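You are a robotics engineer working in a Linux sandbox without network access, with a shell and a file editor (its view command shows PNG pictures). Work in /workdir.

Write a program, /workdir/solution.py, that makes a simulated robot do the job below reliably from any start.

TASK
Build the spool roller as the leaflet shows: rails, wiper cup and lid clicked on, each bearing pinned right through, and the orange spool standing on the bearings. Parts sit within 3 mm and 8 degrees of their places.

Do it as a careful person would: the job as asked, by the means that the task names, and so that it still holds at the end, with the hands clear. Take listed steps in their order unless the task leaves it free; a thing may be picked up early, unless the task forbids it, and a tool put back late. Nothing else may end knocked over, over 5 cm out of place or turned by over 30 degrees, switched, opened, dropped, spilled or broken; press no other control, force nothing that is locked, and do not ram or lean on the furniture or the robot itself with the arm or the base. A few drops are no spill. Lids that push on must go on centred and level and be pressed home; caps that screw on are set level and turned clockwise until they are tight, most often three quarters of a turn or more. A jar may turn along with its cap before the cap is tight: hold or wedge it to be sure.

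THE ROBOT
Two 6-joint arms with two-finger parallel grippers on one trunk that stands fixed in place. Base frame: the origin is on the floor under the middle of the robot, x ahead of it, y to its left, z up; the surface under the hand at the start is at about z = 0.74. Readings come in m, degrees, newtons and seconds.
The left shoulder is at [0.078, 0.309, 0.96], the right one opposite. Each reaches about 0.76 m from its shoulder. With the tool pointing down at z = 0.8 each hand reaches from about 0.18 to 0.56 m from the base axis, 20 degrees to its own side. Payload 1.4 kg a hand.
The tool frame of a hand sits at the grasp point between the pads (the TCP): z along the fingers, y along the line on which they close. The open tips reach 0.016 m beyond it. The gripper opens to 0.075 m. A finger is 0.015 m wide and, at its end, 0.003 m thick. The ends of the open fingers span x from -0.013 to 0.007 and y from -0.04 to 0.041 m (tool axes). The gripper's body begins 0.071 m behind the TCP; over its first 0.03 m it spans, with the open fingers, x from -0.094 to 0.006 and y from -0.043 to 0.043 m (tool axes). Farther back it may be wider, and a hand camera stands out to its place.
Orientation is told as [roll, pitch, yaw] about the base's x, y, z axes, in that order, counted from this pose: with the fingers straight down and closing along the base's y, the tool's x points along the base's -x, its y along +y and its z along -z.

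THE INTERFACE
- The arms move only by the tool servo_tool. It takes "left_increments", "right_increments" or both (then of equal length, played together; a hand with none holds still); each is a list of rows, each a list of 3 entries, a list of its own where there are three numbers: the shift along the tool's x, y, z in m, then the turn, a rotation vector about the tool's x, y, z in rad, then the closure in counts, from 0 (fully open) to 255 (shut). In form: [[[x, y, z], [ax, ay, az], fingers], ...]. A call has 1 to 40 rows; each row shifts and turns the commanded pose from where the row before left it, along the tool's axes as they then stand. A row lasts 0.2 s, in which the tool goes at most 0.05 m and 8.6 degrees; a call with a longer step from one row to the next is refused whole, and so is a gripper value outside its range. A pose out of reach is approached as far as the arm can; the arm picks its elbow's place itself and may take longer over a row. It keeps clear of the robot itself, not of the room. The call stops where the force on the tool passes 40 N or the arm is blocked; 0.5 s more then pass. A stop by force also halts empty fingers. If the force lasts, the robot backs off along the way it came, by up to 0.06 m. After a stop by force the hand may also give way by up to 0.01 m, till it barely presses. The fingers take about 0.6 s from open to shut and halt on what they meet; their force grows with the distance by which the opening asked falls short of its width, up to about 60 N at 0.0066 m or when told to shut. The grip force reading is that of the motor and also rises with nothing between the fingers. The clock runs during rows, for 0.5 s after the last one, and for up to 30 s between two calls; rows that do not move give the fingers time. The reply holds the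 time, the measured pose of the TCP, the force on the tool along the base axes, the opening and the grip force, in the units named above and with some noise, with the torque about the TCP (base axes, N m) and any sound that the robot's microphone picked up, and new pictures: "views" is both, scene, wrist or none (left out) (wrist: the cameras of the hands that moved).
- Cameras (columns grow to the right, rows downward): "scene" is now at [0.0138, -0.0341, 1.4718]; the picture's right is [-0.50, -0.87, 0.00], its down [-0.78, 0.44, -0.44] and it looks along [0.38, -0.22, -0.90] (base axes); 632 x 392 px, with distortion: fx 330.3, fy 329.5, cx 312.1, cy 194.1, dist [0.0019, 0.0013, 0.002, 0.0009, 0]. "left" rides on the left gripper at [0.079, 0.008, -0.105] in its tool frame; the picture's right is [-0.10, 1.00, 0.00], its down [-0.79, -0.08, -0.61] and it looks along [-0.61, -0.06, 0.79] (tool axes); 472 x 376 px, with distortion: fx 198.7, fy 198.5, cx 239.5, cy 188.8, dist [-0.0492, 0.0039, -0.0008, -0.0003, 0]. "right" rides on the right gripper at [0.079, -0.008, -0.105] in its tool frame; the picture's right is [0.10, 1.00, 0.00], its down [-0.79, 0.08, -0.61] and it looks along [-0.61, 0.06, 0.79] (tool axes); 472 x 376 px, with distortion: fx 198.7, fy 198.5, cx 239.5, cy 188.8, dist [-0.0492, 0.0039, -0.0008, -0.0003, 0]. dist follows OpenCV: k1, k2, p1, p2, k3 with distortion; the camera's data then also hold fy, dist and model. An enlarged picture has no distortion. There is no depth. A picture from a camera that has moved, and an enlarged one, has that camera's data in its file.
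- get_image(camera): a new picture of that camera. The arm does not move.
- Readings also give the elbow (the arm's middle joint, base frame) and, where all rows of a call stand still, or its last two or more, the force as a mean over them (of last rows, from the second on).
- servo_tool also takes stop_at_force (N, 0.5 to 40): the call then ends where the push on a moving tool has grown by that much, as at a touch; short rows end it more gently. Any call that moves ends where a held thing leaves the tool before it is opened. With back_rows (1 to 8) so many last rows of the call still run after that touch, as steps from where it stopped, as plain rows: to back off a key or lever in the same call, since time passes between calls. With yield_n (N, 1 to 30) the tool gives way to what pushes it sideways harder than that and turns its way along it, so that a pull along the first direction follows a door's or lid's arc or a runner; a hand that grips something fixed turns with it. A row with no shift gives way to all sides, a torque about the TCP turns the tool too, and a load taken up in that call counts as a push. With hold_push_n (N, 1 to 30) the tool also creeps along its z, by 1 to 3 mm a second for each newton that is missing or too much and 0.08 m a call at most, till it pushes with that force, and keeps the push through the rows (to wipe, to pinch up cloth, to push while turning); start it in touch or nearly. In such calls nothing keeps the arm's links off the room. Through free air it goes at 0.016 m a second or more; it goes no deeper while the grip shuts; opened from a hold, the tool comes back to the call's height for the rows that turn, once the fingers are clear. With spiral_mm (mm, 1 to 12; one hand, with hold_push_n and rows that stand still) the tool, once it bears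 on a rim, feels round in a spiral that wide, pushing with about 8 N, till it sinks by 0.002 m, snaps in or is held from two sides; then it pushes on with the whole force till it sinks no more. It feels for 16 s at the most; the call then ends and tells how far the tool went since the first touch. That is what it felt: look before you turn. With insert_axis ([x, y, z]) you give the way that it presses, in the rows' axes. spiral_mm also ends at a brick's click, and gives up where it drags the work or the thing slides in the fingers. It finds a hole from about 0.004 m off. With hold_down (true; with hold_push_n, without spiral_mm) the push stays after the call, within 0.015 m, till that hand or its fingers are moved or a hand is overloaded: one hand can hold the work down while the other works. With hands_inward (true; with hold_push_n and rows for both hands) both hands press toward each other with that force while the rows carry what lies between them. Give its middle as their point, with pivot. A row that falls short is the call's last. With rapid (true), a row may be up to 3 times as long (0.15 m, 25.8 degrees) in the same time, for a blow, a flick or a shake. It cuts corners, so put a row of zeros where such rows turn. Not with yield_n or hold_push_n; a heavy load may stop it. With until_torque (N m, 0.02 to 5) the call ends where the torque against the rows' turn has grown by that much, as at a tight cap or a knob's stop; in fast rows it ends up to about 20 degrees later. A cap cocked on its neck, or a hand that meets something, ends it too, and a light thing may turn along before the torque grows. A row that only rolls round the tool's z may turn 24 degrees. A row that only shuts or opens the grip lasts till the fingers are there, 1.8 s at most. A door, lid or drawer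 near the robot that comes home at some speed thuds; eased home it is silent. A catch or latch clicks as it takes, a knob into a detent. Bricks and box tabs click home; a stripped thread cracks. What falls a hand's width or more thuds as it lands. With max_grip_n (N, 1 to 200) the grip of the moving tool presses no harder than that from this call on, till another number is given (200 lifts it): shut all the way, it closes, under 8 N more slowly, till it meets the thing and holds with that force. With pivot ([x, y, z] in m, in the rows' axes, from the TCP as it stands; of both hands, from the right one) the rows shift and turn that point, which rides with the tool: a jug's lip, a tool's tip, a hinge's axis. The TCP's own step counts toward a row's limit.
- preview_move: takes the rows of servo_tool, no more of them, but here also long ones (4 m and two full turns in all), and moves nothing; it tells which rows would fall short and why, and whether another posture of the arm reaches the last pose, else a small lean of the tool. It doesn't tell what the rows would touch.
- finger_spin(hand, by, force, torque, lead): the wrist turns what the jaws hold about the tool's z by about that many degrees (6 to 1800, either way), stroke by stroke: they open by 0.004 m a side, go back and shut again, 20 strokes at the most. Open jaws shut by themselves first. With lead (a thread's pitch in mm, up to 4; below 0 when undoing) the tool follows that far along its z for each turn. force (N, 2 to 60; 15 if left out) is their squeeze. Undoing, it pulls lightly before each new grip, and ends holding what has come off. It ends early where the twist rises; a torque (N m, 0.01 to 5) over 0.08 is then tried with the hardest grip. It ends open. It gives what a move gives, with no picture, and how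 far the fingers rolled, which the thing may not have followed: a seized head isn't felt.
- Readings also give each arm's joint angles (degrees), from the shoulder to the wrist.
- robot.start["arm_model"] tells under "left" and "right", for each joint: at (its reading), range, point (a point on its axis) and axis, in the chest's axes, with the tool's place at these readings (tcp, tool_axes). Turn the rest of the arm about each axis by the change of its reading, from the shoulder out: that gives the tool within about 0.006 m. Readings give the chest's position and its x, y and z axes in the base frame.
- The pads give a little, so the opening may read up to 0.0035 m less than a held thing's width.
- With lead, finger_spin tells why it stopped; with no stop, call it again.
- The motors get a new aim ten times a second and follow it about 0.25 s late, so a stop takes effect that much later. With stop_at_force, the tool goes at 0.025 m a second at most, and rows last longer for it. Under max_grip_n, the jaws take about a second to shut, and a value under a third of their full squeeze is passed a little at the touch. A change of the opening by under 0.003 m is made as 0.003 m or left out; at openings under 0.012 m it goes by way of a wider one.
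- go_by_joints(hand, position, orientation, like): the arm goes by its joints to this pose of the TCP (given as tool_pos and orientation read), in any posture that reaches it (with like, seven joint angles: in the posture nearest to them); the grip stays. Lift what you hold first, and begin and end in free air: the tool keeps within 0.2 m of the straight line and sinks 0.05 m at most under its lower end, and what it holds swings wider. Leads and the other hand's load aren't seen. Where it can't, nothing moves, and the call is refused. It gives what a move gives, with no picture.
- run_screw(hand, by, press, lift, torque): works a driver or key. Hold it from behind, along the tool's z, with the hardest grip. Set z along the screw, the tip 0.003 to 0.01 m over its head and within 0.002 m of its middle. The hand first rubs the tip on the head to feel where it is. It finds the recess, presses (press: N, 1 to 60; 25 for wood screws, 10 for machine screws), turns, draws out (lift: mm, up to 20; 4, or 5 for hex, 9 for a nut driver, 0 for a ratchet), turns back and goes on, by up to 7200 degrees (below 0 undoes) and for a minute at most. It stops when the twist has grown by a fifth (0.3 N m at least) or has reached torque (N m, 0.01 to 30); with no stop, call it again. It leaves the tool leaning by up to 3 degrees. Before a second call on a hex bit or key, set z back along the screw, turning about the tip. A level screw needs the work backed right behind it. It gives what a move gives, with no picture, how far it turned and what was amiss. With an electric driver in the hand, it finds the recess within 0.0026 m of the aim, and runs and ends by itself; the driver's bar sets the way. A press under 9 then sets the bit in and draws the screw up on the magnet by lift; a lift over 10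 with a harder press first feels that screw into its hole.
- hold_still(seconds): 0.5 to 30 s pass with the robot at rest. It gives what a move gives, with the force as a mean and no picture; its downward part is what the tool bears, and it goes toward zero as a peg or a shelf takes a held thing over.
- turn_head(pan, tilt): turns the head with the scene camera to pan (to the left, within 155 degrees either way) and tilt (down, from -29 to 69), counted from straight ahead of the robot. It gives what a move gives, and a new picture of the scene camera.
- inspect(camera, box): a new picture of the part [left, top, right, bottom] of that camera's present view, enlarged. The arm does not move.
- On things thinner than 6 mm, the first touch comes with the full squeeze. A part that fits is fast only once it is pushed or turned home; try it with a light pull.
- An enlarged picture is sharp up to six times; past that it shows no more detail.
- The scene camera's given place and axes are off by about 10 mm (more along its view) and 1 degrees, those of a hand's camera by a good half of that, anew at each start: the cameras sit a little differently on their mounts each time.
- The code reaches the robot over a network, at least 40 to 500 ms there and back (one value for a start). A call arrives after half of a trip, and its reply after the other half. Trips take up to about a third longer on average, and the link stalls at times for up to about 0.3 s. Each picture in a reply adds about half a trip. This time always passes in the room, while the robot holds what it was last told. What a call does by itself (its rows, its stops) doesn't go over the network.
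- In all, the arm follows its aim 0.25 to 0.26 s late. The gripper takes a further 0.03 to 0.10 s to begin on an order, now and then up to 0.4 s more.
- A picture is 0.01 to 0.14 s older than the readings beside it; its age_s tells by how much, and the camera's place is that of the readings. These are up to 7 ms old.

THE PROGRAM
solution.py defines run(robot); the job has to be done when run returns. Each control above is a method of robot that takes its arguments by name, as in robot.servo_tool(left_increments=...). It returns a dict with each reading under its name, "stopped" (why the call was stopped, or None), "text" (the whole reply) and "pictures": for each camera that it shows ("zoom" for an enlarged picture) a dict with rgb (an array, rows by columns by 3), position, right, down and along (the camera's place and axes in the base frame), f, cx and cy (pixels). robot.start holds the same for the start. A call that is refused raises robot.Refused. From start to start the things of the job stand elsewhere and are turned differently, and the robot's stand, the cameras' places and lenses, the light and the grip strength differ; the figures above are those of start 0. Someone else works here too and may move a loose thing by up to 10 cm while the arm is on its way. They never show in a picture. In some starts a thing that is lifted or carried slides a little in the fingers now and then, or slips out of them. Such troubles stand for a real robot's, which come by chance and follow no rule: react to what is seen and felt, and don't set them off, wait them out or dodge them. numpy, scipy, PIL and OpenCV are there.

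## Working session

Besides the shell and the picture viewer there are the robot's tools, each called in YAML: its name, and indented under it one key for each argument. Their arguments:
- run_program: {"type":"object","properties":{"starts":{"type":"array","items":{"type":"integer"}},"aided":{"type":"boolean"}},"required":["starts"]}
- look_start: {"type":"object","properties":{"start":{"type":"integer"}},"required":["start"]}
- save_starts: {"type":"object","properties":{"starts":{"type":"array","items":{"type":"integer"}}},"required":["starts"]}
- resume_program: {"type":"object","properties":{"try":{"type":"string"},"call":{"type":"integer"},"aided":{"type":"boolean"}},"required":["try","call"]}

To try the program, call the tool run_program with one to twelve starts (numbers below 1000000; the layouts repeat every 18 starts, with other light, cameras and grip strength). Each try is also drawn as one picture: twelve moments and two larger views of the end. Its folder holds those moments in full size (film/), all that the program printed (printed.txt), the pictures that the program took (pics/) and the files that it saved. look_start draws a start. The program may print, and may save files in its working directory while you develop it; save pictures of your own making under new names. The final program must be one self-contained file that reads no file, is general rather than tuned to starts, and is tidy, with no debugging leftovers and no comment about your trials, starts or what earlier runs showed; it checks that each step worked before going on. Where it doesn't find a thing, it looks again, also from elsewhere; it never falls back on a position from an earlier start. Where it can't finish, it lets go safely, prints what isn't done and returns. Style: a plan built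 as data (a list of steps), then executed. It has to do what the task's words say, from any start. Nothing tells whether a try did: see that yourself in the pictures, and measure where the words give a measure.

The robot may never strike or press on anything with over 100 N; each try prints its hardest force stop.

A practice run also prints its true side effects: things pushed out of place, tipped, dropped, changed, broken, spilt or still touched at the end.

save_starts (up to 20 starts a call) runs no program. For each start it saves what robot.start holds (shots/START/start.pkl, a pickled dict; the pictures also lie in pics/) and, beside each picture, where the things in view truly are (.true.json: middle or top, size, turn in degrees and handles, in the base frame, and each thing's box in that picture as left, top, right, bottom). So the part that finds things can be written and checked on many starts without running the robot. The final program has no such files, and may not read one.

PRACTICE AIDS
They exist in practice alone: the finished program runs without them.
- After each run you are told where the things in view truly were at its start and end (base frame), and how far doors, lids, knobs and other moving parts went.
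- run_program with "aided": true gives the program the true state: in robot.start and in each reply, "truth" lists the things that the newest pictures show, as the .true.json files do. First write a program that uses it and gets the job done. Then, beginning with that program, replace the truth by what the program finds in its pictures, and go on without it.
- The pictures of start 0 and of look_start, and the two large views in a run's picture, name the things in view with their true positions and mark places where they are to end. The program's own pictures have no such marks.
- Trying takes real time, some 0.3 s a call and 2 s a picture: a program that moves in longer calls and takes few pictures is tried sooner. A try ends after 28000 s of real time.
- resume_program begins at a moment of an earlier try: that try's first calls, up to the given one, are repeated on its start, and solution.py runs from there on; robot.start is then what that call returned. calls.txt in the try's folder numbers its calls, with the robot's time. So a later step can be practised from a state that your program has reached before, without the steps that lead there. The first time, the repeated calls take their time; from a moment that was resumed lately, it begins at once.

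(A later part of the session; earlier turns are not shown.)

```bash
cd /workdir; cat src/p4_parts.py src/p6_reach.py
```

```text
# ---------------------------------------------------------------- parts, grips and seats

@dataclass
class Grip:
    hold: np.ndarray        # the part's pose in the tool's frame
    width: float            # mm
    cost: float = 0.0


def grip(anchor, closing, approach, pad, width, cost=0.0):
    """The grip that puts a point of the part (mm) between the pads at pad (the tool's x and z, mm)."""
    R = np.c_[np.cross(closing, approach), closing, approach]
    return Grip(shift(pad[0], 0, pad[1]) @ inv(pose(R, np.array(anchor) * MM)), width, cost)


def from_above(lean):
    return spin(-np.radians(lean) * EY) @ -EZ


@dataclass
class Kind:
    name: str
    shape: Shape
    symmetries: np.ndarray
    grips: list
    squeeze: float = 200


ROUND = turn(EZ, np.arange(0, 360, 5))
ROUND_BOTH_WAYS = np.concatenate([ROUND, turn(EX, 180) @ ROUND])
LEANS = range(0, 50, 5)

BASE = Kind("base", base_shape(), np.eye(4)[None], [])
RAIL = Kind("rail", rail_shape(), turn(EZ, [0, 180]),
            [grip((0, 0, 22), EY, from_above(a), (-2, 4), 20.5) for a in LEANS])
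BEARING = Kind("bearing", bearing_shape(), ROUND_BOTH_WAYS, [grip((0, 0, 0), EZ, EX, (1.5, 18), 9)])
PIN = Kind("pin", pin_shape(), ROUND,
           [grip((0, 0, -4), -EY, from_above(90 + a), (-7.5, 10), 16, abs(a - 25) / 30) for a in range(15, 40, 5)])
CUP = Kind("cup", cup_shape(), ROUND, [grip((0, 0, 13), EY, from_above(a), (0, 8), 29.5) for a in LEANS])
PLUG = Kind("plug", plug_shape(), ROUND, [grip((0, 0, 7), EY, from_above(a), (1, 11), 18.9) for a in LEANS], 12)
LID = Kind("lid", lid_shape(), ROUND, [grip((0, 0, 12), EY, from_above(a), (0, 8), 29.5) for a in LEANS])
SPOOL = Kind("spool", spool_shape(), ROUND_BOTH_WAYS, [grip((0, 0, 0), EZ, EX, (-3, 50), 44)])


@dataclass(eq=False)
class Part:
    kind: Kind
    pose: np.ndarray
    fitted: bool = False

    @property
    def body(self):
        return self.kind.shape, self.pose

    @property
    def middle(self):
        return apply(self.pose, self.kind.shape.skin.mean(0))


@dataclass
class Seat:
    """Where a part belongs, in the base plate's frame, and how it gets there."""
    name: str
    kind: Kind
    pose: np.ndarray
    way_in: np.ndarray
    travel: float           # mm from the first touch to the seat
    push: float = 0         # newtons that it takes to click home
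    let_go: float = 0       # mm short of the seat from where it may fall in


DECK = 11.7
AXLE = DECK + 27
SIDES = {"left": 1, "right": -1}
ENDS = {"far": 65, "near": -19}
ON_EDGE = turn(EX, 90)

PLAN = [
    *(Seat(f"{side} rail", RAIL, shift(23, 20.5 * y, DECK), -EZ, 9, push=28) for side, y in SIDES.items()),
    *(Seat(f"{end} {side} bearing", BEARING, shift(x, 20.5 * y, AXLE - 0.7) @ ON_EDGE, -EZ, 24.2, let_go=12)
      for (end, x), (side, y) in product(ENDS.items(), SIDES.items())),
    *(Seat(f"{end} {side} pin", PIN, shift(x, 30.75 * y, AXLE) @ turn(EX, 90 * y), -y * EY, 23, push=10)
      for (end, x), (side, y) in product(ENDS.items(), SIDES.items())),
    Seat("wiper cup", CUP, shift(-71, 0, DECK), -EZ, 9, push=28),
    Seat("felt plug", PLUG, shift(-71, 0, DECK + 24), -EZ, 17, let_go=5),
    Seat("wiper lid", LID, shift(-71, 0, DECK + 21.5), -EZ, 16, push=28),
    Seat("spool", SPOOL, shift(23, 0, AXLE + 73.9) @ ON_EDGE, -EZ, 14),
]


# ---------------------------------------------------------------- choosing grips and ways

LOOK_BACK = 55      # mm that the hand stands back from a part to look at it
SLACK = 7           # mm between each open finger and the part


def clearance(points, bodies):
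    """The least distance of points from the table and from the bodies."""
    least = points[:, 2].min() - TABLE
    for shape, T in bodies:
        least = min(least, shape.distance(apply(inv(T), points)))
    return least


def hand_is_clear(poses, gap, bodies):
    """Whether the hand keeps off everything; the farther from the fingertips, the wider the berth."""
    skin = hand_shape(round(gap), True).skin
    for zone, margin in ((skin[:, 2] >= -11 * MM, 1.0 * MM), (skin[:, 2] < -11 * MM, 3 * MM), (skin[:, 2] < -60 * MM, 7 * MM)):
        if clearance(apply(np.array(poses), skin[zone]).reshape(-1, 3), bodies) < margin:
            return False
    return True


def awkwardness(arm, poses, offsets, force=np.zeros(3)):
    """The cost of tool poses for an arm that also has to reach them shifted by the offsets."""
    q = arm.joints_for(poses)
    room = np.min([arm.chain.room(arm.joints_for(moved(poses, d))) for d in offsets] + [arm.chain.room(q)], 0)
    room = np.minimum(room, arm.chain.room(q + arm.lean_into(q, force)) + 3)
    tilt = angle(poses[..., :3, 2], -EZ)
    wrist = np.nan_to_num(np.degrees(q[..., 4:]))
    cost = (tilt / 30) ** 2 + 3 * np.exp(-room.clip(0) / 5) + (wrist[..., 0] / 60) ** 2 + (wrist[..., 1] / 120) ** 2
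    return np.where((room > 2.5) & (tilt < 62), cost, np.inf)


def cheapest(poses, costs, is_clear):
    for k in np.argsort(costs)[:24]:
        if np.isfinite(costs[k]) and is_clear(poses[k]):
            return costs[k], poses[k]
    return np.inf, None


def best_pick(arm, part, hold, width, bodies):
    """The cost and the tool's pose for taking a part in a given hold."""
    poses = part.pose @ part.kind.symmetries @ inv(hold)
    costs = awkwardness(arm, poses, [22 * MM * EZ, -LOOK_BACK * MM * poses[:, :3, 2]])
    return cheapest(poses, costs, lambda T: hand_is_clear(
        [T @ shift(z=-d) for d in (0, 10, 25, LOOK_BACK)], width + 2 * SLACK, bodies))


def best_place(arm, seat, frame, hold, width, bodies):
    """The cost and the tool's pose for putting a held part on its seat."""
    way_in = frame[:3, :3] @ seat.way_in
    poses = frame @ seat.pose @ seat.kind.symmetries @ inv(hold)
    out = -way_in * (seat.travel + 8) * MM
    costs = awkwardness(arm, poses, [out, -25 * MM * poses[:, :3, 2]], way_in * seat.push)
    ends = -way_in * seat.let_go * MM
    return cheapest(poses, costs, lambda T: hand_is_clear(
        [moved(T, ends), moved(T, out), moved(T, ends) @ shift(z=-20)], width + 6, bodies))


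def way_through_air(arm, goal, load, bodies):
    """Postures from where the arm is to the goal, as low as keeps the hand and its load clear."""
    skin = np.vstack([hand_shape(round(arm.gap), True).skin, *(apply(T, s.skin) for s, T in load)])
    ends = np.array([arm.q, arm.joints_for(goal)])
    if not arm.chain.room(ends[1]) > -1:
        raise Trouble("a place is out of the arm's reach")
    up = np.zeros((2, 6))
    up[:, 1:3] = EZ @ np.linalg.pinv(arm.chain.levers(ends)[:, 1:3], rcond=0.05)
    at_ends = [clearance(apply(T, skin), bodies) for T in arm.pose_at(ends)]
    best, widest = None, -np.inf
    for rise in ((0, 0), (20, 20), (40, 40), (0, 60), (60, 0), (70, 70), (40, 120), (120, 40), (120, 120), (180, 180)):
        tops = np.clip(ends + up * np.array(rise)[:, None] * MM, arm.chain.low + 0.03, arm.chain.high - 0.03)
        corners = [ends[0], *tops, ends[1]]
        way = np.vstack([np.linspace(a, b, int(np.abs((b - a) * STIFFNESS ** 0.5).max() / 0.3) + 2)[1:]
                         for a, b in zip(corners, corners[1:]) if np.abs(b - a).max() > 1e-6] or ends[1:])
        poses = arm.pose_at(way)
        from_ends = np.linalg.norm(poses[:, None, :3, 3] - arm.pose_at(ends)[:, :3, 3], axis=2)
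        wanted = np.minimum((at_ends + 0.15 * from_ends).min(1) - 1.5 * MM, 20 * MM)
        spare = np.inf
        for T, need in zip(poses, wanted):
            spare = min(spare, clearance(apply(T, skin), bodies) - need)
            if spare < widest:
                break
        if spare > widest:
            best, widest = way, spare
        if widest >= 0:
            break
    log("   way rise", rise, "spare %.1f" % (widest / MM), len(best))  #D
    return best
```

```bash
cd /workdir; cat dev/x1.py dev/r.py src/dbg.py build.py
```

```text
def rack_shapes(base):
    b=Shape().box((-113,113),(-15,15),(0,12)); p=Shape().box((-90,90),(-15,15),(0,5))
    return [(b,base@shift(-1,150,0)),(p,base@shift(-7,220,0))]
class Job:
    def __init__(s,robot):
        s.robot=robot; s.arms={h:Arm(robot,h) for h in SIDES}; s.parts=[]; s.fixed=[]
    def bodies(s,*but): return [p.body for p in s.parts if p not in but]+s.fixed
    def travel(s,arm,T,part=None,hold=None):
        arm.get_in_step()
        arm.follow(way_through_air(arm,T,[(part.kind.shape,hold)] if part else [],s.bodies(part)))
    def park(s,arm): s.travel(arm,pose(p=(0.26,0.45*SIDES[arm.side],0.96))@FINGERS_DOWN)
    def survey(s):
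        for a in s.arms.values(): s.park(a)
        r=s.robot.turn_head(pan=0,tilt=55)
        for t in {(t['name'],tuple(t['centre'])):t for t in r['truth']+s.robot.start['truth']}.values():
            c=np.array(t['centre']); n=t['name']; on=pose(p=(c[0],c[1],TABLE))
            if 'base' in n: s.base=Part(BASE,on,True); s.parts.append(s.base)
            if 'rail' in n: s.parts.append(Part(RAIL,on@turn(EZ,t['yaw']+90)))
            if 'bearing' in n: s.parts.append(Part(BEARING,pose(p=c)@ON_EDGE))
            if 'pin' in n: s.parts.append(Part(PIN,pose(p=c)@shift(0,5.5,0)@ON_EDGE))
            if 'cup' in n: s.parts.append(Part(CUP,on))
            if 'lid' in n: s.parts.append(Part(LID,on))
            if 'plug' in n: s.parts.append(Part(PLUG,pose(p=c)))
            if 'spool' in n: s.parts.append(Part(SPOOL,pose(p=c)@ON_EDGE))
        s.fixed=rack_shapes(s.base.pose); s.origin=np.array([0.0,0.01])+BOLD0
        for a in s.arms.values():
            y=SIDES[a.side]; b=s.base.pose[:3,3]
            for k,(dx,dy,z,yaw,lean) in enumerate([(-0.05,0.12,0.17,-20,10),(-0.08,0.08,0.12,-70,0),(-0.02,0.06,0.10,10,25)]):
                s.travel(a,pose(p=b+(dx,y*dy,z))@turn(EZ,y*yaw)@turn(EY,-lean)@FINGERS_DOWN)
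                if k==0: log('fingers',a.find_fingers(),untwist(inv(a.given_mount)@a.mount)/spread(1,1))
                v=a.look(apply(a.pose,0.12*EZ),1.3); a.take_bearings(v,s.origin)
                f=fit(v,[s.base.body],s.bodies(s.base)+[a.hand()],s.base.pose,spread((3,3,.2),(.05,.05,1)))
            s.park(a)
    def truth(s,name):
        return [(t['centre'],t['yaw'],t['tilt']) for t in (DBG['truth'] or []) if name in t['name']]
    def plan(s,seat):
        best=(np.inf,)
        for part in s.parts:
            if part.kind is seat.kind and not part.fitted:
                for arm,g in product(s.arms.values(),part.kind.grips):
                    c1,T1=best_pick(arm,part,g.hold,g.width,s.bodies(part))
                    if c1+g.cost<best[0]:
                        c2,T2=best_place(arm,seat,s.base.pose,g.hold,g.width,s.bodies(part))
                        if c1+c2+g.cost<best[0]: best=(c1+c2+g.cost,part,arm,g,T1,T2)
        return best
    def pick(s,part,arm,g,T):
        for other in s.arms.values():
            if other is not arm: s.park(other)
        arm.set_fingers(g.width+2*SLACK)
        s.travel(arm,T@shift(z=-LOOK_BACK))
        v=arm.look(part.middle,1.3 if part.kind in (RAIL,SPOOL) else 1.8); arm.take_bearings(v,s.origin)
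        f=fit(v,[part.body],s.bodies(part)+[arm.hand()],pose(p=part.middle),spread((3,3,.3),(.3,.3,3)))
        part.pose=f.change@part.pose; log('part at',part.pose[:3,3]*1000,s.truth(part.kind.name))
        c,T=best_pick(arm,part,g.hold,g.width,s.bodies(part))
        arm.settle(T@shift(z=-14),T[:3,3],1.5,2); arm.settle(T,T[:3,3],1.0,3)
        before=arm.pose; arm.set_fingers(0,part.kind.squeeze); log('gap',arm.gap,'moved',untwist(inv(before)@arm.pose)/spread(1,1))
        hold=g.hold@pose(p=(inv(g.hold)@inv(before)@T@g.hold)[:3,3]); hold[1,3]=g.hold[1,3]
        arm.move(moved(arm.pose,22*MM*EZ)); log('gap',arm.gap)
        return hold
    def in_hand(s,v,arm,part,hold):
        f=fit(v,[(part.kind.shape,arm.pose@hold)],[arm.hand()],arm.pose@shift(z=8),spread((1.5,.3,1.5),(.4,2.5,.4)))
        return inv(arm.pose)@f.change@arm.pose@hold
    def hover(s,seat,part,arm,g,hold):
        c,T=best_place(arm,seat,s.base.pose,hold,g.width,s.bodies(part)); d=s.base.pose[:3,:3]@seat.way_in
        S=inv(s.base.pose)@T@hold
        s.travel(arm,moved(T,-d*(seat.travel+8)*MM+12*MM*EZ),part,hold)
        arm.settle(moved(T,-d*(seat.travel+7)*MM),T[:3,3],2.5,2)
        point=(s.base.pose@S)[:3,3]
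        for it in range(2):
            v=arm.look(point-d*seat.travel*MM,1.5 if part.kind in (RAIL,SPOOL) else 2.5)
            hold=s.in_hand(v,arm,part,hold)
            built=[p.body for p in s.parts if p.fitted]
            f=fit(v,built,[arm.hand(),(part.kind.shape,arm.pose@hold)],pose(p=point),spread((1.2,1.2,.8),(.2,.2,.4)))
            arm.local=arm.local@inv(arm.pose)@inv(f.change)@arm.pose
            T=s.base.pose@S@inv(hold)
            log('  off',(apply(arm.pose@inv(T),point)-point)/MM, untwist(arm.pose@inv(T))[3:]*57.3)
            arm.settle(moved(T,-d*(seat.travel+2.5)*MM),point,(0.5 if it else 0.8)+np.abs(d),4)
        return T,S,hold,d,point
    def report(s,arm,T,point,tag):
        r=DBG['last']; log(tag,'off',(apply(arm.pose@inv(T),point)-point)/MM,'rot',untwist(arm.pose@inv(T))[3:]*57.3,'F',r[arm.side+'_ft_force'],'gap %.1f'%arm.gap)
    def fit_on(s,seat,forces):
        checkpoint(s,seat.name); t=time.time()
        c,part,arm,g,T1,T2=s.plan(seat); log('plan',arm.side,c,'tilts',angle(T1[:3,2],-EZ),angle(T2[:3,2],-EZ),'cpu',time.time()-t)
        hold=s.pick(part,arm,g,T1)
        T,S,hold,d,point=s.hover(seat,part,arm,g,hold)
        for back in np.arange(seat.travel-2,seat.let_go-1,-4):
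            arm.press(moved(T,-d*back*MM),d*0.5,point); s.report(arm,T,point,'in %.0f'%back)
        for F in forces:
            if 'snap' in DBG['last']['text']: log({k:v for k,v in DBG['last'].items() if 'snap' in str(v) and k!='text'}); break
            arm.press(moved(T,-d*seat.let_go*MM),d*F,point,2); s.report(arm,T,point,'F %d'%F)
        arm.press(arm.pose,0*d,point,3); s.report(arm,T,point,'eased')
        arm.set_fingers(g.width+7); arm.move(arm.pose@shift(z=-30))
        part.pose=s.base.pose@S; part.fitted=True
        v=arm.look(point,1.5 if part.kind in (RAIL,SPOOL) else 2.5); rest=[p.body for p in s.parts if p.fitted and p is not part]
        f=fit(v,rest,[arm.hand(),part.body],pose(p=point),spread((1.2,1.2,.8),(.2,.2,.4))); v.T=inv(f.change)@v.T
        f=fit(v,[part.body],rest+[arm.hand()],pose(p=point),spread(1.5,2))
        log('truth',s.truth(part.kind.name),s.truth('base'))
BOLD0=np.zeros(2)
def run(robot):
    robot=Counted(robot); job=load(robot,'/workdir/runs/014_start14/cp_end.pkl')
    for a in job.arms.values(): a.motors=a.q
    for seat in [PLAN[k] for k in (3,4,5,6,8)]:
        job.fit_on(seat,[2,4,6,9,12,15,20] if seat.push else [1.5])
    checkpoint(job,'end')
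import pickle, os, time
np.set_printoptions(precision=2, suppress=True, linewidth=200)
DBG = dict(out=None, n=0, views=[], moves=[], calls=0, tag='', t=0, fits=0, truth=None)
def log(*a):
    if DBG['out'] is None: DBG['out'] = open('log.txt', 'w')
    print(*a, file=DBG['out'], flush=True)
def log_reply(arm, reply):
    DBG['t'] = reply['time_s']; DBG['last'] = {k: v for k, v in reply.items() if k != 'pictures'}
    DBG['moves'].append((arm.side, arm.aim.copy(), arm.q.copy(), reply[arm.side + '_ft_force'], arm.gap, DBG['tag']))
    extra = [l for l in reply['text'].split('\n') if l and not l.startswith(('left_', 'right_', 'left joints', 'right joints', 'chest', 'head', 'time_s', 'truth'))]
    if extra or reply['stopped']: log('   !!', reply['time_s'], reply['stopped'], extra)
def keep_view(view, arm, reply):
    DBG['n'] += 1; view.n = DBG['n']; DBG['fits'] = 0
    if reply.get('truth'): DBG['truth'] = reply['truth']
    os.makedirs('v', exist_ok=True)
    side = getattr(arm, 'side', 'head')
    pickle.dump(dict(picture=reply['pictures']['zoom'], T=view.T.copy(), side=side, tag=DBG['tag'], tool=getattr(arm, 'pose', None), gap=getattr(arm, 'gap', None), truth=reply.get('truth')), open('v/%03d.pkl' % view.n, 'wb'))
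    log('  view', view.n, side, DBG['tag'], 't', DBG['t'], 'call', DBG['calls'])
def overlay(view, bodies, others, im=None, colour=(0, 0, 255)):
    im = view.rgb[..., ::-1].copy() if im is None else im
    for a in view.pixels(visible_edges(view, bodies, others, 5)[0]): cv2.circle(im, tuple(np.round(a * 16).astype(int)), 8, colour, -1, cv2.LINE_AA, 4)
    return im
def show_fit(view, bodies, others, frame, best):
    log('   fit match %.2f n %d surprise %.1f' % (best.match, best.count, best.surprise), untwist(inv(frame) @ best.change @ frame) / spread(1, 1))
    if not hasattr(view, 'n'): return
    view.drawn = overlay(view, [(s, best.change @ T) for s, T in bodies], others, getattr(view, 'drawn', None), [(0, 0, 255), (255, 0, 255), (0, 255, 255)][DBG['fits'] % 3])
    DBG['fits'] += 1
    cv2.imwrite('v/%03d.png' % view.n, view.drawn)
def save_view(view): cv2.imwrite('v/%03d.png' % view.n, getattr(view, 'drawn', view.rgb[..., ::-1]))
class Counted:
    def __init__(s, robot): s.robot = robot; s.start = robot.start; s.Refused = robot.Refused
    def __getattr__(s, name):
        if name in ('robot',) or name.startswith('__'): raise AttributeError(name)
        f = getattr(s.robot, name)
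        def call(**kw):
            DBG['calls'] += 1
            return f(**kw)
        return call
    def __getstate__(s): return {}
def checkpoint(job, name):
    DBG['tag'] = name; log('==', name, 't', DBG['t'], 'call', DBG['calls'])
    with open('cp_%s.pkl' % name.replace(' ', '_'), 'wb') as f: Saver(f).dump((job, DBG['calls'], DBG['n']))
    pickle.dump(DBG['moves'], open('moves.pkl', 'wb'))
def named():
    G = {k: v for k, v in globals().items() if isinstance(v, (Kind, Shape)) or (isinstance(v, type) and v.__module__ == __name__)}
    G.update({'seat ' + x.name: x for x in PLAN}); G.update({'shape ' + v.name: v.shape for v in list(G.values()) if isinstance(v, Kind)})
    return G
class Saver(pickle.Pickler):
    def __init__(s, f): super().__init__(f); s.ids = {id(v): k for k, v in named().items()}
    def persistent_id(s, o): return 'robot' if isinstance(o, Counted) else s.ids.get(id(o))
def load(robot, path):
    G = dict(named(), robot=robot)
    class Loader(pickle.Unpickler):
        def persistent_load(s, k): return G[k]
    job, DBG['calls'], DBG['n'] = Loader(open(path, 'rb')).load()
    return job
#!/usr/bin/env python3
"""build.py final | dev [tail.py] | lib  -> solution.py (lib -> dev/lib.py)"""
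import sys, glob, re
mode = sys.argv[1]; src = ''.join(open(f).read() for f in sorted(glob.glob('/workdir/src/p[0-9]*.py')))
if mode == 'final':
    out = '\n'.join(l for l in src.split('\n') if not l.rstrip().endswith('#D')).rstrip() + '\n'
else:
    out = src + '\n' + open('/workdir/src/dbg.py').read() + ''.join('\n' + open(f).read() for f in sys.argv[2:])
compile(out, 'solution', 'exec')
open('/workdir/lib.py' if mode == 'lib' else '/workdir/solution.py', 'w').write(out)
```

```bash
cd /workdir; ls runs/016_start14 runs/016_start14/v runs/016_start14/film; cat runs/016_start14/log.txt | cut -c1-260 | head -150
```

```text
runs/016_start14:
calls.txt
cp_far_left_pin.pkl
cp_far_right_bearing.pkl
cp_near_left_bearing.pkl
cp_near_right_bearing.pkl
film
film.png
log.txt
moves.pkl
pics
printed.txt
solution.py
v

runs/016_start14/film:
00_55s.png
01_70s.png
02_88s.png
03_98s.png
04_112s.png
05_138s.png
06_154s.png
07_196s.png
08_222s.png
09_252s.png
10_295s.png
11_315s.png

runs/016_start14/v:
021.pkl
021.png
022.pkl
022.png
023.pkl
023.png
024.pkl
024.png
025.pkl
025.png
026.pkl
026.png
027.pkl
027.png
028.pkl
028.png
029.pkl
029.png
030.pkl
030.png
031.pkl
031.png
032.pkl
032.png
== far right bearing t 0 call 129
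plan left 0.37697384365986114 tilts 0.0 14.999999999999996 cpu 0.15797805786132812
   way rise (0, 0) spare 10.0 1
   !! 213.3 None ['stops so far: 1']
   !! 214.3 None ['stops so far: 1']
   way rise (0, 0) spare 5.1 34
   !! 221.8 None ['stops so far: 1']
  view 21 left far right bearing t 221.8 call 133
   mat 161 inl 0.96 sd [0.06 0.07 0.04] d [1.58 0.37 0.07]
   bold [-5.  -5.   1.9 -5.  -5. ]
   bold [-4.9 -5.  -1.4 -4.1 -4.5]
   learn left local [-0.09 -0.41 -0.18  0.02  0.    0.02]
   fit match 0.67 n 176 surprise 0.3 [-0.57 -0.27 -0.01 -0.04  0.   -1.43]
part at [334.43 189.72 757.99] [([0.335, 0.19, 0.758], 0.0, 90), ([0.504, -0.016, 0.755], 177.0, 82), ([0.463, 0.19, 0.758], 0.0, 90), ([0.527, 0.19, 0.758], 0.0, 90)]
   !! 223.8 None ['stops so far: 1']
   settle [1.26 1.25 0.08]
   !! 224.6 None ['stops so far: 1']
   settle [ 0.64  0.75 -0.83]
   !! 225.7 None ['stops so far: 1']
   settle [ 0.37  0.59 -0.91]
   !! 226.5 None ['stops so far: 1']
   settle [-0.32  0.59 -1.33]
   !! 227.3 None ['stops so far: 1']
   settle [-1.75  1.1  -1.25]
   !! 228.1 None ['stops so far: 1']
   !! 229.2 None ['stops so far: 1']
gap 8.3 moved [ 0.1   0.19 -0.1  -0.1  -0.    0.  ]
   !! 230.2 None ['stops so far: 1']
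gap 8.3
   way rise (20, 20) spare 1.5 43
   !! 239.1 None ['stops so far: 1']
   !! 240.3 None ['stops so far: 1']
   !! 241.3 None ['stops so far: 1']
   settle [ 0.8  -0.28 -2.85]
   !! 242.1 None ['stops so far: 1']
   settle [-0.89  0.25 -4.64]
   !! 242.9 None ['stops so far: 1']
  view 22 left far right bearing t 242.9 call 147
   fit match 0.59 n 208 surprise 0.2 [ 0.08 -0.1   0.21 -0.04  0.04 -0.06]
   fit match 0.53 n 1165 surprise 0.3 [ 0.17  0.18 -0.14 -0.05  0.07 -0.13]
  off [-2.81  0.64 26.83] [0.71 0.51 0.47]
   !! 244.3 None ['stops so far: 1']
   settle [-0.94 -2.64 -0.04]
   !! 245.1 None ['stops so far: 1']
   settle [ 0.46 -2.17  0.18]
   !! 245.9 None ['stops so far: 1']
   settle [ 0.35 -0.77  0.82]
   !! 246.9 None ['stops so far: 1']
   settle [-0.44  0.13  0.24]
  view 23 left far right bearing t 246.9 call 152
   fit match 0.62 n 208 surprise 0.0 [-0.04 -0.    0.09 -0.05 -0.02 -0.02]
   fit match 0.46 n 1201 surprise 0.5 [-0.09  0.04  0.53 -0.03  0.   -0.03]
  off [-0.87  0.39 25.99] [-0.14 -0.13 -0.65]
   settle [-0.82  0.32 -0.71]
   !! 248.4 None ['stops so far: 1']
   settle [-0.15  0.02  0.21]
   !! 249.2 None ['stops so far: 1']
in 22 off [ 0.42 -0.2  22.67] rot [-0.07 -0.    0.04] F [-3.7, 2.7, -0.3] gap 8.3
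   !! 250.0 None ['stops so far: 1']
in 18 off [ 0.75 -0.38 18.16] rot [-0.26 -0.    0.16] F [-9.3, 5.5, -0.5] gap 8.3
   !! 250.9 None ['stops so far: 1']
in 14 off [ 0.12  0.15 13.05] rot [-0.17  0.1   0.19] F [-9.8, 6.1, 0.0] gap 8.3
   !! 251.9 None ['stops so far: 1']
F 1 off [-1.36  1.53  6.1 ] rot [0.22 0.49 0.33] F [-2.4, 2.0, 0.3] gap 8.3
   !! 253.1 None ['stops so far: 1']
eased off [0.07 1.32 5.96] rot [-0.08  0.59  0.5 ] F [0.2, 0.0, -0.7] gap 8.3
   !! 254.1 None ['stops so far: 1']
   !! 255.3 None ['stops so far: 1']
  view 24 left far right bearing t 255.3 call 161
   fit match 0.47 n 1406 surprise 0.1 [-0.21  0.07  0.    0.03 -0.02  0.03]
   fit match 0.39 n 135 surprise 2.8 [-0.61  1.67 -0.82 -1.75 -0.01  1.22]
truth [([0.496, 0.02, 0.767], 0.0, 90), ([0.504, -0.016, 0.755], 177.0, 82), ([0.463, 0.19, 0.758], 0.0, 90), ([0.527, 0.19, 0.758], 0.0, 90)] [([0.432, 0.04, 0.75], -90.0, 0)]
== near left bearing t 255.3 call 161
plan left 0.13191072837555495 tilts 0.0 0.0 cpu 0.08464217185974121
   way rise (0, 0) spare 10.0 4
   !! 257.6 None ['stops so far: 1']
   !! 258.8 None ['stops so far: 1']
   way rise (0, 0) spare 2.0 10
   !! 261.4 None ['stops so far: 1']
  view 25 left near left bearing t 261.4 call 165
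   mat 149 inl 0.98 sd [0.07 0.07 0.05] d [0.97 0.07 0.91]
   bold [-5.  -4.9  3.3 -5.  -5. ]
   bold [-5.  -5.  -1.2 -3.8 -4.5]
   learn left local [-0.4  -0.5  -0.53  0.13 -0.09 -0.02]
   fit match 0.72 n 176 surprise 0.4 [-0.64 -0.26 -0.01 -0.05  0.   -1.59]
part at [462.35 189.73 757.99] [([0.496, 0.02, 0.767], 0.0, 90), ([0.504, -0.016, 0.755], 177.0, 82), ([0.463, 0.19, 0.758], 0.0, 90), ([0.527, 0.19, 0.758], 0.0, 90)]
   !! 263.3 None ['stops so far: 1']
   settle [1.55 1.9  1.36]
   !! 264.1 None ['stops so far: 1']
   settle [ 0.52  1.95 -1.84]
   !! 264.9 None ['stops so far: 1']
   !! 265.7 None ['stops so far: 1']
   settle [ 1.46 -0.05  2.56]
   !! 266.5 None ['stops so far: 1']
   settle [ 0.36 -0.05  1.66]
   !! 267.3 None ['stops so far: 1']
   settle [ 0.56 -0.15 -0.04]
   !! 268.5 None ['stops so far: 1']
gap 8.3 moved [ 0.16 -0.02 -0.    0.   -0.   -0.07]
   !! 269.5 None ['stops so far: 1']
gap 8.3
   way rise (20, 20) spare 1.5 13
   !! 272.8 None ['stops so far: 1']
   !! 273.8 None ['stops so far: 1']
   settle [-0.32 -0.06 -2.29]
  view 26 left near left bearing t 273.8 call 176
   fit match 0.66 n 224 surprise 0.3 [-0.56 -0.01  0.38  0.1  -0.31  0.09]
   fit match 0.49 n 780 surprise 5.0 [ 0.78 -0.65  0.93 -0.32 -0.02 -0.24]
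  off [-0.3   0.33 27.73] [ 0.21 -0.37  0.25]
   settle [-0.12  0.43  1.03]
  view 27 left near left bearing t 273.8 call 177
   fit match 0.70 n 222 surprise 0.2 [-0.27 -0.02  0.41  0.09 -0.17  0.08]
   fit match 0.49 n 778 surprise 0.4 [-0.09  0.07  0.12 -0.12 -0.04 -0.01]
  off [ 0.03  0.22 27.19] [ 0.24 -0.5   0.18]
   settle [0.26 0.33 0.49]
   !! 275.9 None ['stops so far: 1']
in 22 off [-2.35  0.44 17.47] rot [ 0.44  0.62 -0.18] F [-4.7, 3.4, -0.9] gap 8.3
   !! 276.7 None ['stops so far: 1']
in 18 off [ 0.31 -0.76 15.3 ] rot [ 0.14 -0.07 -0.2 ] F [1.2, -0.4, 0.2] gap 8.3
   !! 277.5 None ['stops so far: 1']
in 14 off [-0.57 -0.42 10.79] rot [ 0.14  0.03 -0.21] F [1.1, -0.6, 0.5] gap 8.3
   !! 278.5 None ['stops so far: 1']
F 1 off [-1.55  0.55  6.78] rot [ 0.44  0.33 -0.19] F [-2.2, 0.9, 0.8] gap 8.3
   !! 279.7 None ['stops so far: 1']
eased off [-1.48  0.25  6.67] rot [ 0.44  0.33 -0.18] F [1.6, -0.5, 1.9] gap 8.3
   !! 280.9 None ['stops so far: 1']
   !! 282.1 None ['stops so far: 1']
  view 28 left near left bearing t 282.1 call 185
   fit match 0.53 n 872 surprise 0.7 [-0.28  0.27  0.53  0.06  0.06  0.02]
   fit match 0.81 n 205 surprise 1.9 [-0.94  0.22 -0.92 -1.23  0.   -1.76]
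truth [([0.496, 0.02, 0.767], 0.0, 90), ([0.504, -0.016, 0.755], 177.0, 82), ([0.414, 0.061, 0.778], 180.0, 90), ([0.527, 0.19, 0.758], 0.0, 90)] [([0.432, 0.04, 0.75], -90.0, 0)]
== near right bearing t 282.1 call 185
plan left 0.24726830837239255 tilts 4.999999999999992 4.999999999999992 cpu 0.03561234474182129
   way rise (0, 0) spare 10.0 3
   !! 284.0 None ['stops so far: 1']
   !! 285.2 None ['stops so far: 1']
   way rise (0, 0) spare 1.9 10
   !! 287.9 None ['stops so far: 1']
  view 29 left near right bearing t 287.9 call 189
   mat 124 inl 0.97 sd [0.1  0.08 0.06] d [0.23 0.74 1.62]
   bold [-5.  -4.9  3.6 -5.  -4.8]
   bold [-4.9 -5.  -1.2 -4.2 -4.7]
   learn left local [ 0.1  -0.34 -0.82  0.12 -0.01 -0.01]
   fit match 0.67 n 169 surprise 0.3 [-0.41 -0.34 -0.   -0.04  0.   -1.47]
part at [526.59 189.66 758.  ] [([0.496, 0.02, 0.767], 0.0, 90), ([0.504, -0.016, 0.755], 177.0, 82), ([0.414, 0.061, 0.778], 180.0, 90), ([0.527, 0.19, 0.758], 0.0, 90)]
   !! 289.7 None ['stops so far: 1']
   settle [1.97 2.57 2.19]
   !! 290.5 None ['stops so far: 1']
   settle [ 1.43  2.37 -1.31]
   !! 291.3 None ['stops so far: 1']
```

View /workdir/runs/016_start14/film.png

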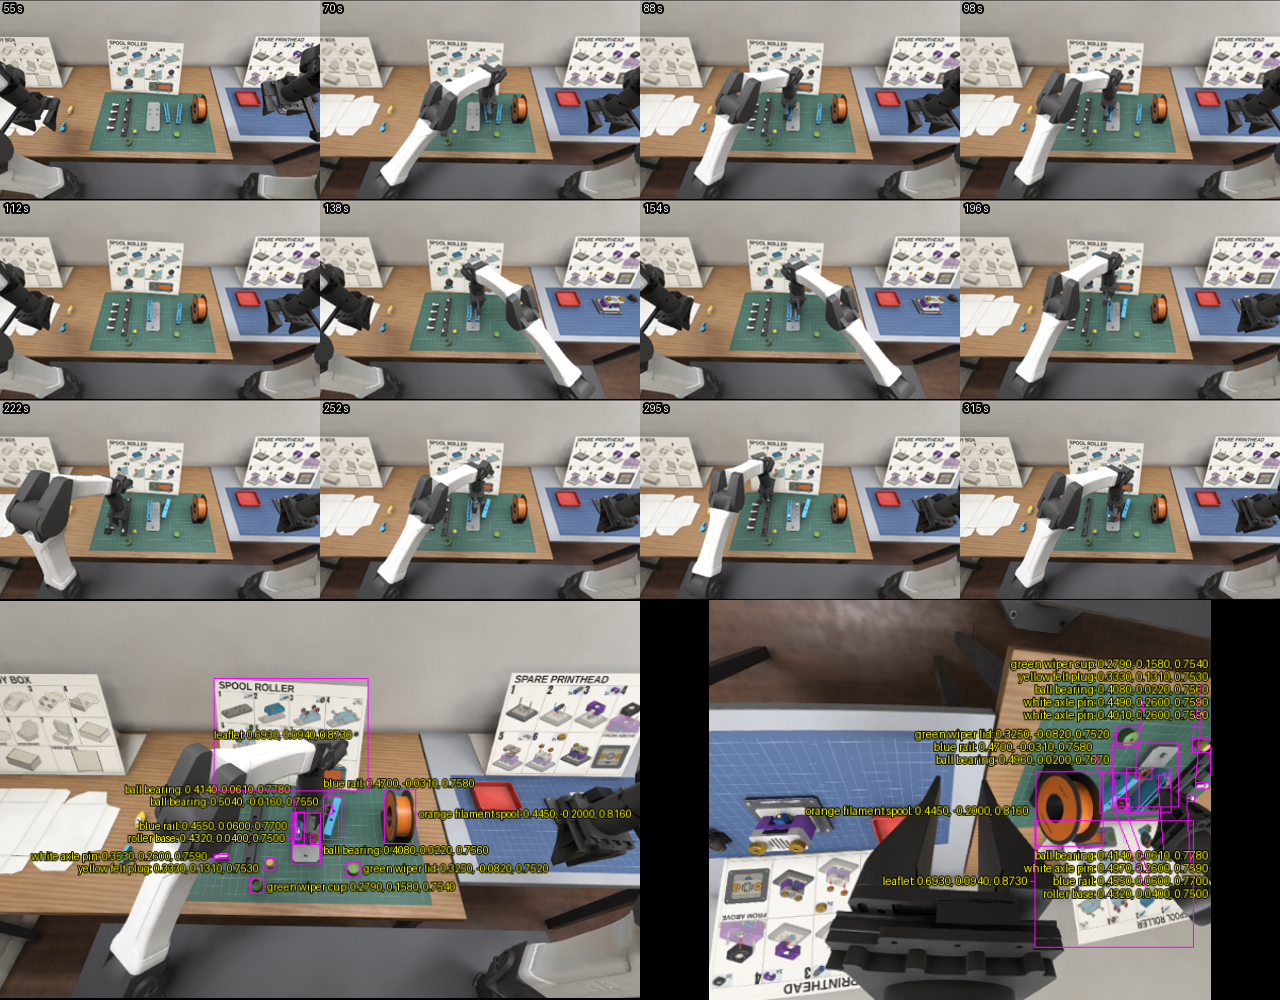

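```bash
cd /workdir; grep -n -v "settle\|bold\|  mat \|learn" runs/014_start14/log.txt | cut -c1-220 | sed -n 20,140p; cat runs/016_start14/printed.txt | head -20; sed -n 85,132p runs/016_start14/calls.txt | cut -c1-160
```

```text
32:  view 6 right  t 38.5 call 16
37:   fit match 0.85 n 235 surprise 0.0 [ 0.09  0.04  0.01  0.   -0.   -0.07]
38:   way rise (0, 0) spare 10.0 8
39:  view 7 right  t 41.7 call 18
44:   fit match 0.77 n 227 surprise 0.0 [ 0.43  0.03 -0.01 -0.   -0.    0.07]
45:   way rise (0, 0) spare 10.0 14
46:  view 8 right  t 45.8 call 20
51:   fit match 0.84 n 330 surprise 0.0 [ 0.33 -0.   -0.    0.   -0.    0.04]
52:   way rise (70, 70) spare 10.0 56
53:== left rail t 59.2 call 22
54:plan left 0.5079321398418547 tilts 9.999999999999975 9.999999999999975 cpu 0.5121414661407471
55:   way rise (0, 0) spare 10.0 1
56:   way rise (0, 0) spare 7.9 37
57:  view 9 left left rail t 69.9 call 26
62:   fit match 0.92 n 441 surprise 0.3 [ 0.57 -0.22 -0.05 -0.13 -0.04  0.35]
63:part at [450.57 -33.24 739.95] [([0.45, -0.033, 0.758], -84.0, 0), ([0.444, -0.102, 0.758], -99.0, 0)]
69:gap 19.8 moved [-0.79  0.13 -0.38  0.08 -0.1  -0.1 ]
70:gap 19.8
71:   way rise (20, 20) spare 1.5 20
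74:  view 10 left left rail t 83.9 call 37
75:   fit match 0.83 n 491 surprise 0.8 [-0.37 -0.17  0.76  0.05 -0.09 -0.14]
76:   fit match 0.93 n 248 surprise 1.7 [ 0.04 -0.51 -0.85  0.07 -0.09 -0.07]
77:  off [-1.31 -0.99 13.34] [-0.25  0.25  0.24]
82:  view 11 left left rail t 87.6 call 42
83:   fit match 0.84 n 491 surprise 0.0 [ 0.02 -0.03 -0.    0.01 -0.01  0.01]
84:   fit match 0.94 n 247 surprise 0.1 [ 0.18  0.11  0.19  0.01 -0.04  0.02]
85:  off [-0.96 -1.57 10.58] [-0.41  0.16  0.11]
90:in 7 off [1.26 0.21 8.55] rot [-0.28 -0.1  -0.33] F [-9.1, 4.5, 0.2] gap 19.8
91:in 3 off [ 0.55 -0.87  8.59] rot [-0.19 -0.3  -0.32] F [7.9, -4.0, 1.5] gap 19.8
92:F 3 off [ 0.55 -0.12  8.  ] rot [-0.09 -0.31 -0.3 ] F [1.5, -1.5, 5.9] gap 19.8
93:F 6 off [0.55 0.39 7.5 ] rot [-0.09 -0.31 -0.2 ] F [-1.9, 1.5, 8.2] gap 19.8
94:   !! 95.9 None ['heard: snap']
95:F 10 off [-0.43  1.38 -1.53] rot [ 0.3  -0.21 -0.14] F [0.3, 0.8, 9.4] gap 20.0
96:F 15 off [-0.43  2.71 -2.46] rot [ 0.3  -0.01 -0.04] F [-5.0, 3.8, 14.0] gap 19.8
97:F 20 off [-0.97  2.24 -2.97] rot [ 0.4   0.09 -0.12] F [1.4, 0.2, 18.6] gap 19.8
98:F 25 off [-1.72  1.86 -3.25] rot [ 0.5  -0.01 -0.31] F [-1.5, 1.0, 23.0] gap 19.8
99:F 30 off [-3.35  2.34 -6.02] rot [ 0.7   0.49 -0.38] F [-4.8, 4.1, 27.5] gap 20.0
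100:eased off [-0.23  0.27 -0.1 ] rot [ 0.11 -0.4  -0.47] F [9.9, -4.9, 0.2] gap 19.8
101:  view 12 left left rail t 104.5 call 59
102:   fit match 0.94 n 236 surprise 0.1 [-0.1   0.07  0.22  0.02 -0.03  0.02]
103:   fit match 0.89 n 370 surprise 0.1 [-0.02  0.08  0.28  0.11 -0.   -0.31]
104:truth [([0.455, 0.06, 0.77], -90.0, 0), ([0.444, -0.102, 0.758], -99.0, 0)] [([0.432, 0.04, 0.75], -90.0, 0)]
105:== right rail t 104.5 call 59
106:plan right 0.38108682248092046 tilts 4.999999999999992 4.999999999999992 cpu 0.25400519371032715
107:   way rise (0, 0) spare 5.0 32
108:   way rise (40, 120) spare 1.0 48
109:  view 13 right right rail t 125.2 call 64
114:   fit match 0.93 n 279 surprise 0.1 [-0.06  0.71 -0.   -0.   -0.03 -0.32]
115:part at [ 443.94 -101.29  740.  ] [([0.455, 0.06, 0.77], -90.0, 0), ([0.444, -0.102, 0.758], -99.0, 0)]
120:gap 19.8 moved [ 0.48  0.41 -1.59  0.38  0.11 -0.21]
121:gap 19.8
122:   way rise (0, 60) spare 1.5 28
125:  view 14 right right rail t 140.2 call 74
126:   fit match 0.86 n 483 surprise 0.5 [-0.33 -0.12 -0.39 -0.07 -0.2  -0.17]
127:   fit match 0.90 n 342 surprise 9.8 [ 0.33  2.32  1.88  0.01  0.05 -0.25]
128:  off [-1.13 -3.89 10.52] [-0.17  0.16 -0.1 ]
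133:  view 15 right right rail t 143.9 call 79
134:   fit match 0.86 n 483 surprise 0.0 [ 0.04 -0.   -0.16 -0.03 -0.06  0.  ]
135:   fit match 0.89 n 343 surprise 1.6 [-0.69  1.05 -0.23  0.03 -0.09  0.17]
136:  off [-2.25 -2.47  9.22] [-0.36  0.56 -0.31]
141:in 7 off [ 0.44 -0.86  6.54] rot [-0.09  0.05 -0.07] F [5.7, 4.8, -0.9] gap 19.8
142:in 3 off [-0.36 -0.03  1.85] rot [-0.28  0.35  0.02] F [-4.8, -4.1, 0.4] gap 19.8
143:F 3 off [-0.56 -0.03  0.67] rot [-0.19  0.06  0.22] F [-8.7, -8.0, 1.6] gap 19.8
144:F 6 off [-0.3  -0.77 -0.12] rot [-0.29  0.16  0.12] F [-9.2, -5.7, 4.6] gap 19.8
145:F 10 off [-0.16 -0.96 -0.92] rot [-0.19 -0.04  0.02] F [-9.5, -6.2, 8.7] gap 19.8
146:   !! 153.4 None ['heard: snap']
147:F 15 off [-0.58 -0.64 -3.19] rot [-0.39  0.06  0.11] F [-8.7, -5.4, 14.1] gap 19.8
148:F 20 off [-0.26 -1.42 -3.6 ] rot [-0.3  -0.04  0.12] F [3.0, 1.9, 18.0] gap 19.8
149:F 25 off [-0.79 -1.4  -4.87] rot [-0.49  0.06  0.11] F [-5.3, -4.3, 22.3] gap 19.8
150:F 30 off [-1.64 -2.63 -7.14] rot [-0.78  0.47  0.09] F [1.9, 1.7, 26.2] gap 19.8
151:eased off [ 0.44 -0.11  0.36] rot [-0.19  0.06  0.12] F [10.2, 7.0, 1.1] gap 20.0
152:  view 16 right right rail t 160.6 call 96
153:   fit match 0.91 n 408 surprise 0.8 [-0.44 -0.04  0.64 -0.02 -0.02 -0.05]
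154:   fit match 0.90 n 350 surprise 0.0 [ 0.14  0.01 -0.1   0.25 -0.17  0.09]
155:truth [([0.455, 0.06, 0.77], -90.0, 0), ([0.455, 0.019, 0.77], -90.0, 0)] [([0.432, 0.04, 0.75], -90.0, 0)]
156:== far left bearing t 160.6 call 96
157:plan left 0.223489524609245 tilts 0.0 9.999999999999975 cpu 0.2005164623260498
158:   way rise (70, 70) spare 7.8 56
159:   way rise (0, 0) spare 10.0 25
160:  view 17 left far left bearing t 180.9 call 101
165:   fit match 0.77 n 175 surprise 0.3 [-0.75 -0.1  -0.02 -0.08  0.   -1.16]
166:part at [398.25 189.9  757.98] [([0.335, 0.19, 0.758], 0.0, 90), ([0.399, 0.19, 0.758], 0.0, 90), ([0.463, 0.19, 0.758], 0.0, 90), ([0.527, 0.19, 0.758], 0.0, 90)]
172:gap 8.5 moved [ 0.51  0.59  0.31 -0.11  0.2   0.2 ]
173:gap 8.5
174:   way rise (20, 20) spare 1.5 32
177:  view 18 left far left bearing t 197.6 call 112
178:   fit match 0.64 n 198 surprise 0.4 [-0.4  -0.14 -0.16  0.02 -0.17 -0.12]
179:   fit match 0.92 n 1231 surprise 5.7 [ 1.56  1.21  0.75 -0.25  0.14 -0.02]
180:  off [-0.32  0.42 27.19] [ 0.18 -0.27  0.71]
185:  view 19 left far left bearing t 201.4 call 117
186:   fit match 0.66 n 198 surprise 0.2 [ 0.01  0.   -0.04 -0.14  0.02 -0.12]
187:   fit match 0.90 n 1254 surprise 1.1 [-0.17 -0.59 -0.36  0.14 -0.02 -0.15]
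188:  off [ 0.39  1.39 27.53] [ 0.29 -0.15 -0.1 ]
193:in 22 off [ 0.85  1.29 22.11] rot [-0.14 -0.18  0.14] F [-5.6, 3.3, 0.5] gap 8.3
194:in 18 off [ 0.25  0.07 19.81] rot [-0.14 -0.18  0.04] F [-7.6, 4.5, -0.2] gap 8.3
195:in 14 off [-0.13 -0.16 14.12] rot [-0.23 -0.27 -0.08] F [2.1, -1.1, 0.3] gap 8.3
196:F 1 off [-1.18  0.1   9.16] rot [-0.04  0.22 -0.05] F [-3.2, 1.4, 1.1] gap 8.3
197:eased off [-0.68  0.46  9.66] rot [-0.23  0.22  0.12] F [6.8, -4.4, 0.7] gap 8.3
198:  view 20 left far left bearing t 212.6 call 129
199:   fit match 0.91 n 789 surprise 2.1 [-1.14 -1.12 -0.38 -0.04  0.   -0.12]
200:   fit match 0.74 n 81 surprise 0.4 [ 0.13  0.54 -0.73  0.19 -0.   -0.15]
201:truth [([0.335, 0.19, 0.758], 0.0, 90), ([0.497, 0.06, 0.778], 0.0, 90), ([0.463, 0.19, 0.758], 0.0, 90), ([0.527, 0.19, 0.758], 0.0, 90)] [([0.432, 0.04, 0.75], -90.0, 0)]
202:== end t 212.6 call 129
Traceback (most recent call last):
  File "solution.py", line 1162, in run
    job.fit_on(seat,[2,4,6,9,12,15,20] if seat.push else [1.5])
    ~~~~~~~~~~^^^^^^^^^^^^^^^^^^^^^^^^^^^^^^^^^^^^^^^^^^^^^^^^^
  File "solution.py", line 1141, in fit_on
    c,part,arm,g,T1,T2=s.plan(seat); log('plan',arm.side,c,'tilts',angle(T1[:3,2],-EZ),angle(T2[:3,2],-EZ),'cpu',time.time()-t)
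    ^^^^^^^^^^^^^^^^^^
ValueError: not enough values to unpack (expected 6, got 1)
85 149.2 s servo_tool
86 150.2 s servo_tool
87 151.2 s servo_tool
88 152.2 s servo_tool
89 153.2 s servo_tool
90 154.2 s servo_tool
91 155.6 s servo_tool
92 156.7 s servo_tool
93 158.5 s servo_tool
94 159.7 s servo_tool
95 160.9 s servo_tool
96 161.0 s inspect
97 170.8 s servo_tool
98 174.6 s servo_tool
99 175.6 s servo_tool
100 181.2 s servo_tool
101 181.3 s inspect
102 183.1 s servo_tool
103 183.9 s servo_tool
104 184.9 s servo_tool
105 185.8 s servo_tool
106 186.6 s servo_tool
107 187.8 s servo_tool
108 188.8 s servo_tool
109 196.0 s servo_tool
110 197.0 s servo_tool
111 197.8 s servo_tool
112 197.9 s inspect
113 199.1 s servo_tool
114 199.9 s servo_tool
115 200.7 s servo_tool
116 201.5 s servo_tool
117 201.6 s inspect
118 202.8 s servo_tool
119 203.6 s servo_tool
120 204.4 s servo_tool
121 205.2 s servo_tool
122 206.0 s servo_tool
123 206.8 s servo_tool
124 207.6 s servo_tool
125 208.6 s servo_tool
126 209.8 s servo_tool
127 211.0 s servo_tool
128 212.2 s servo_tool
129 212.3 s inspect
130 213.3 s servo_tool
131 214.3 s servo_tool
132 221.8 s servo_tool
```

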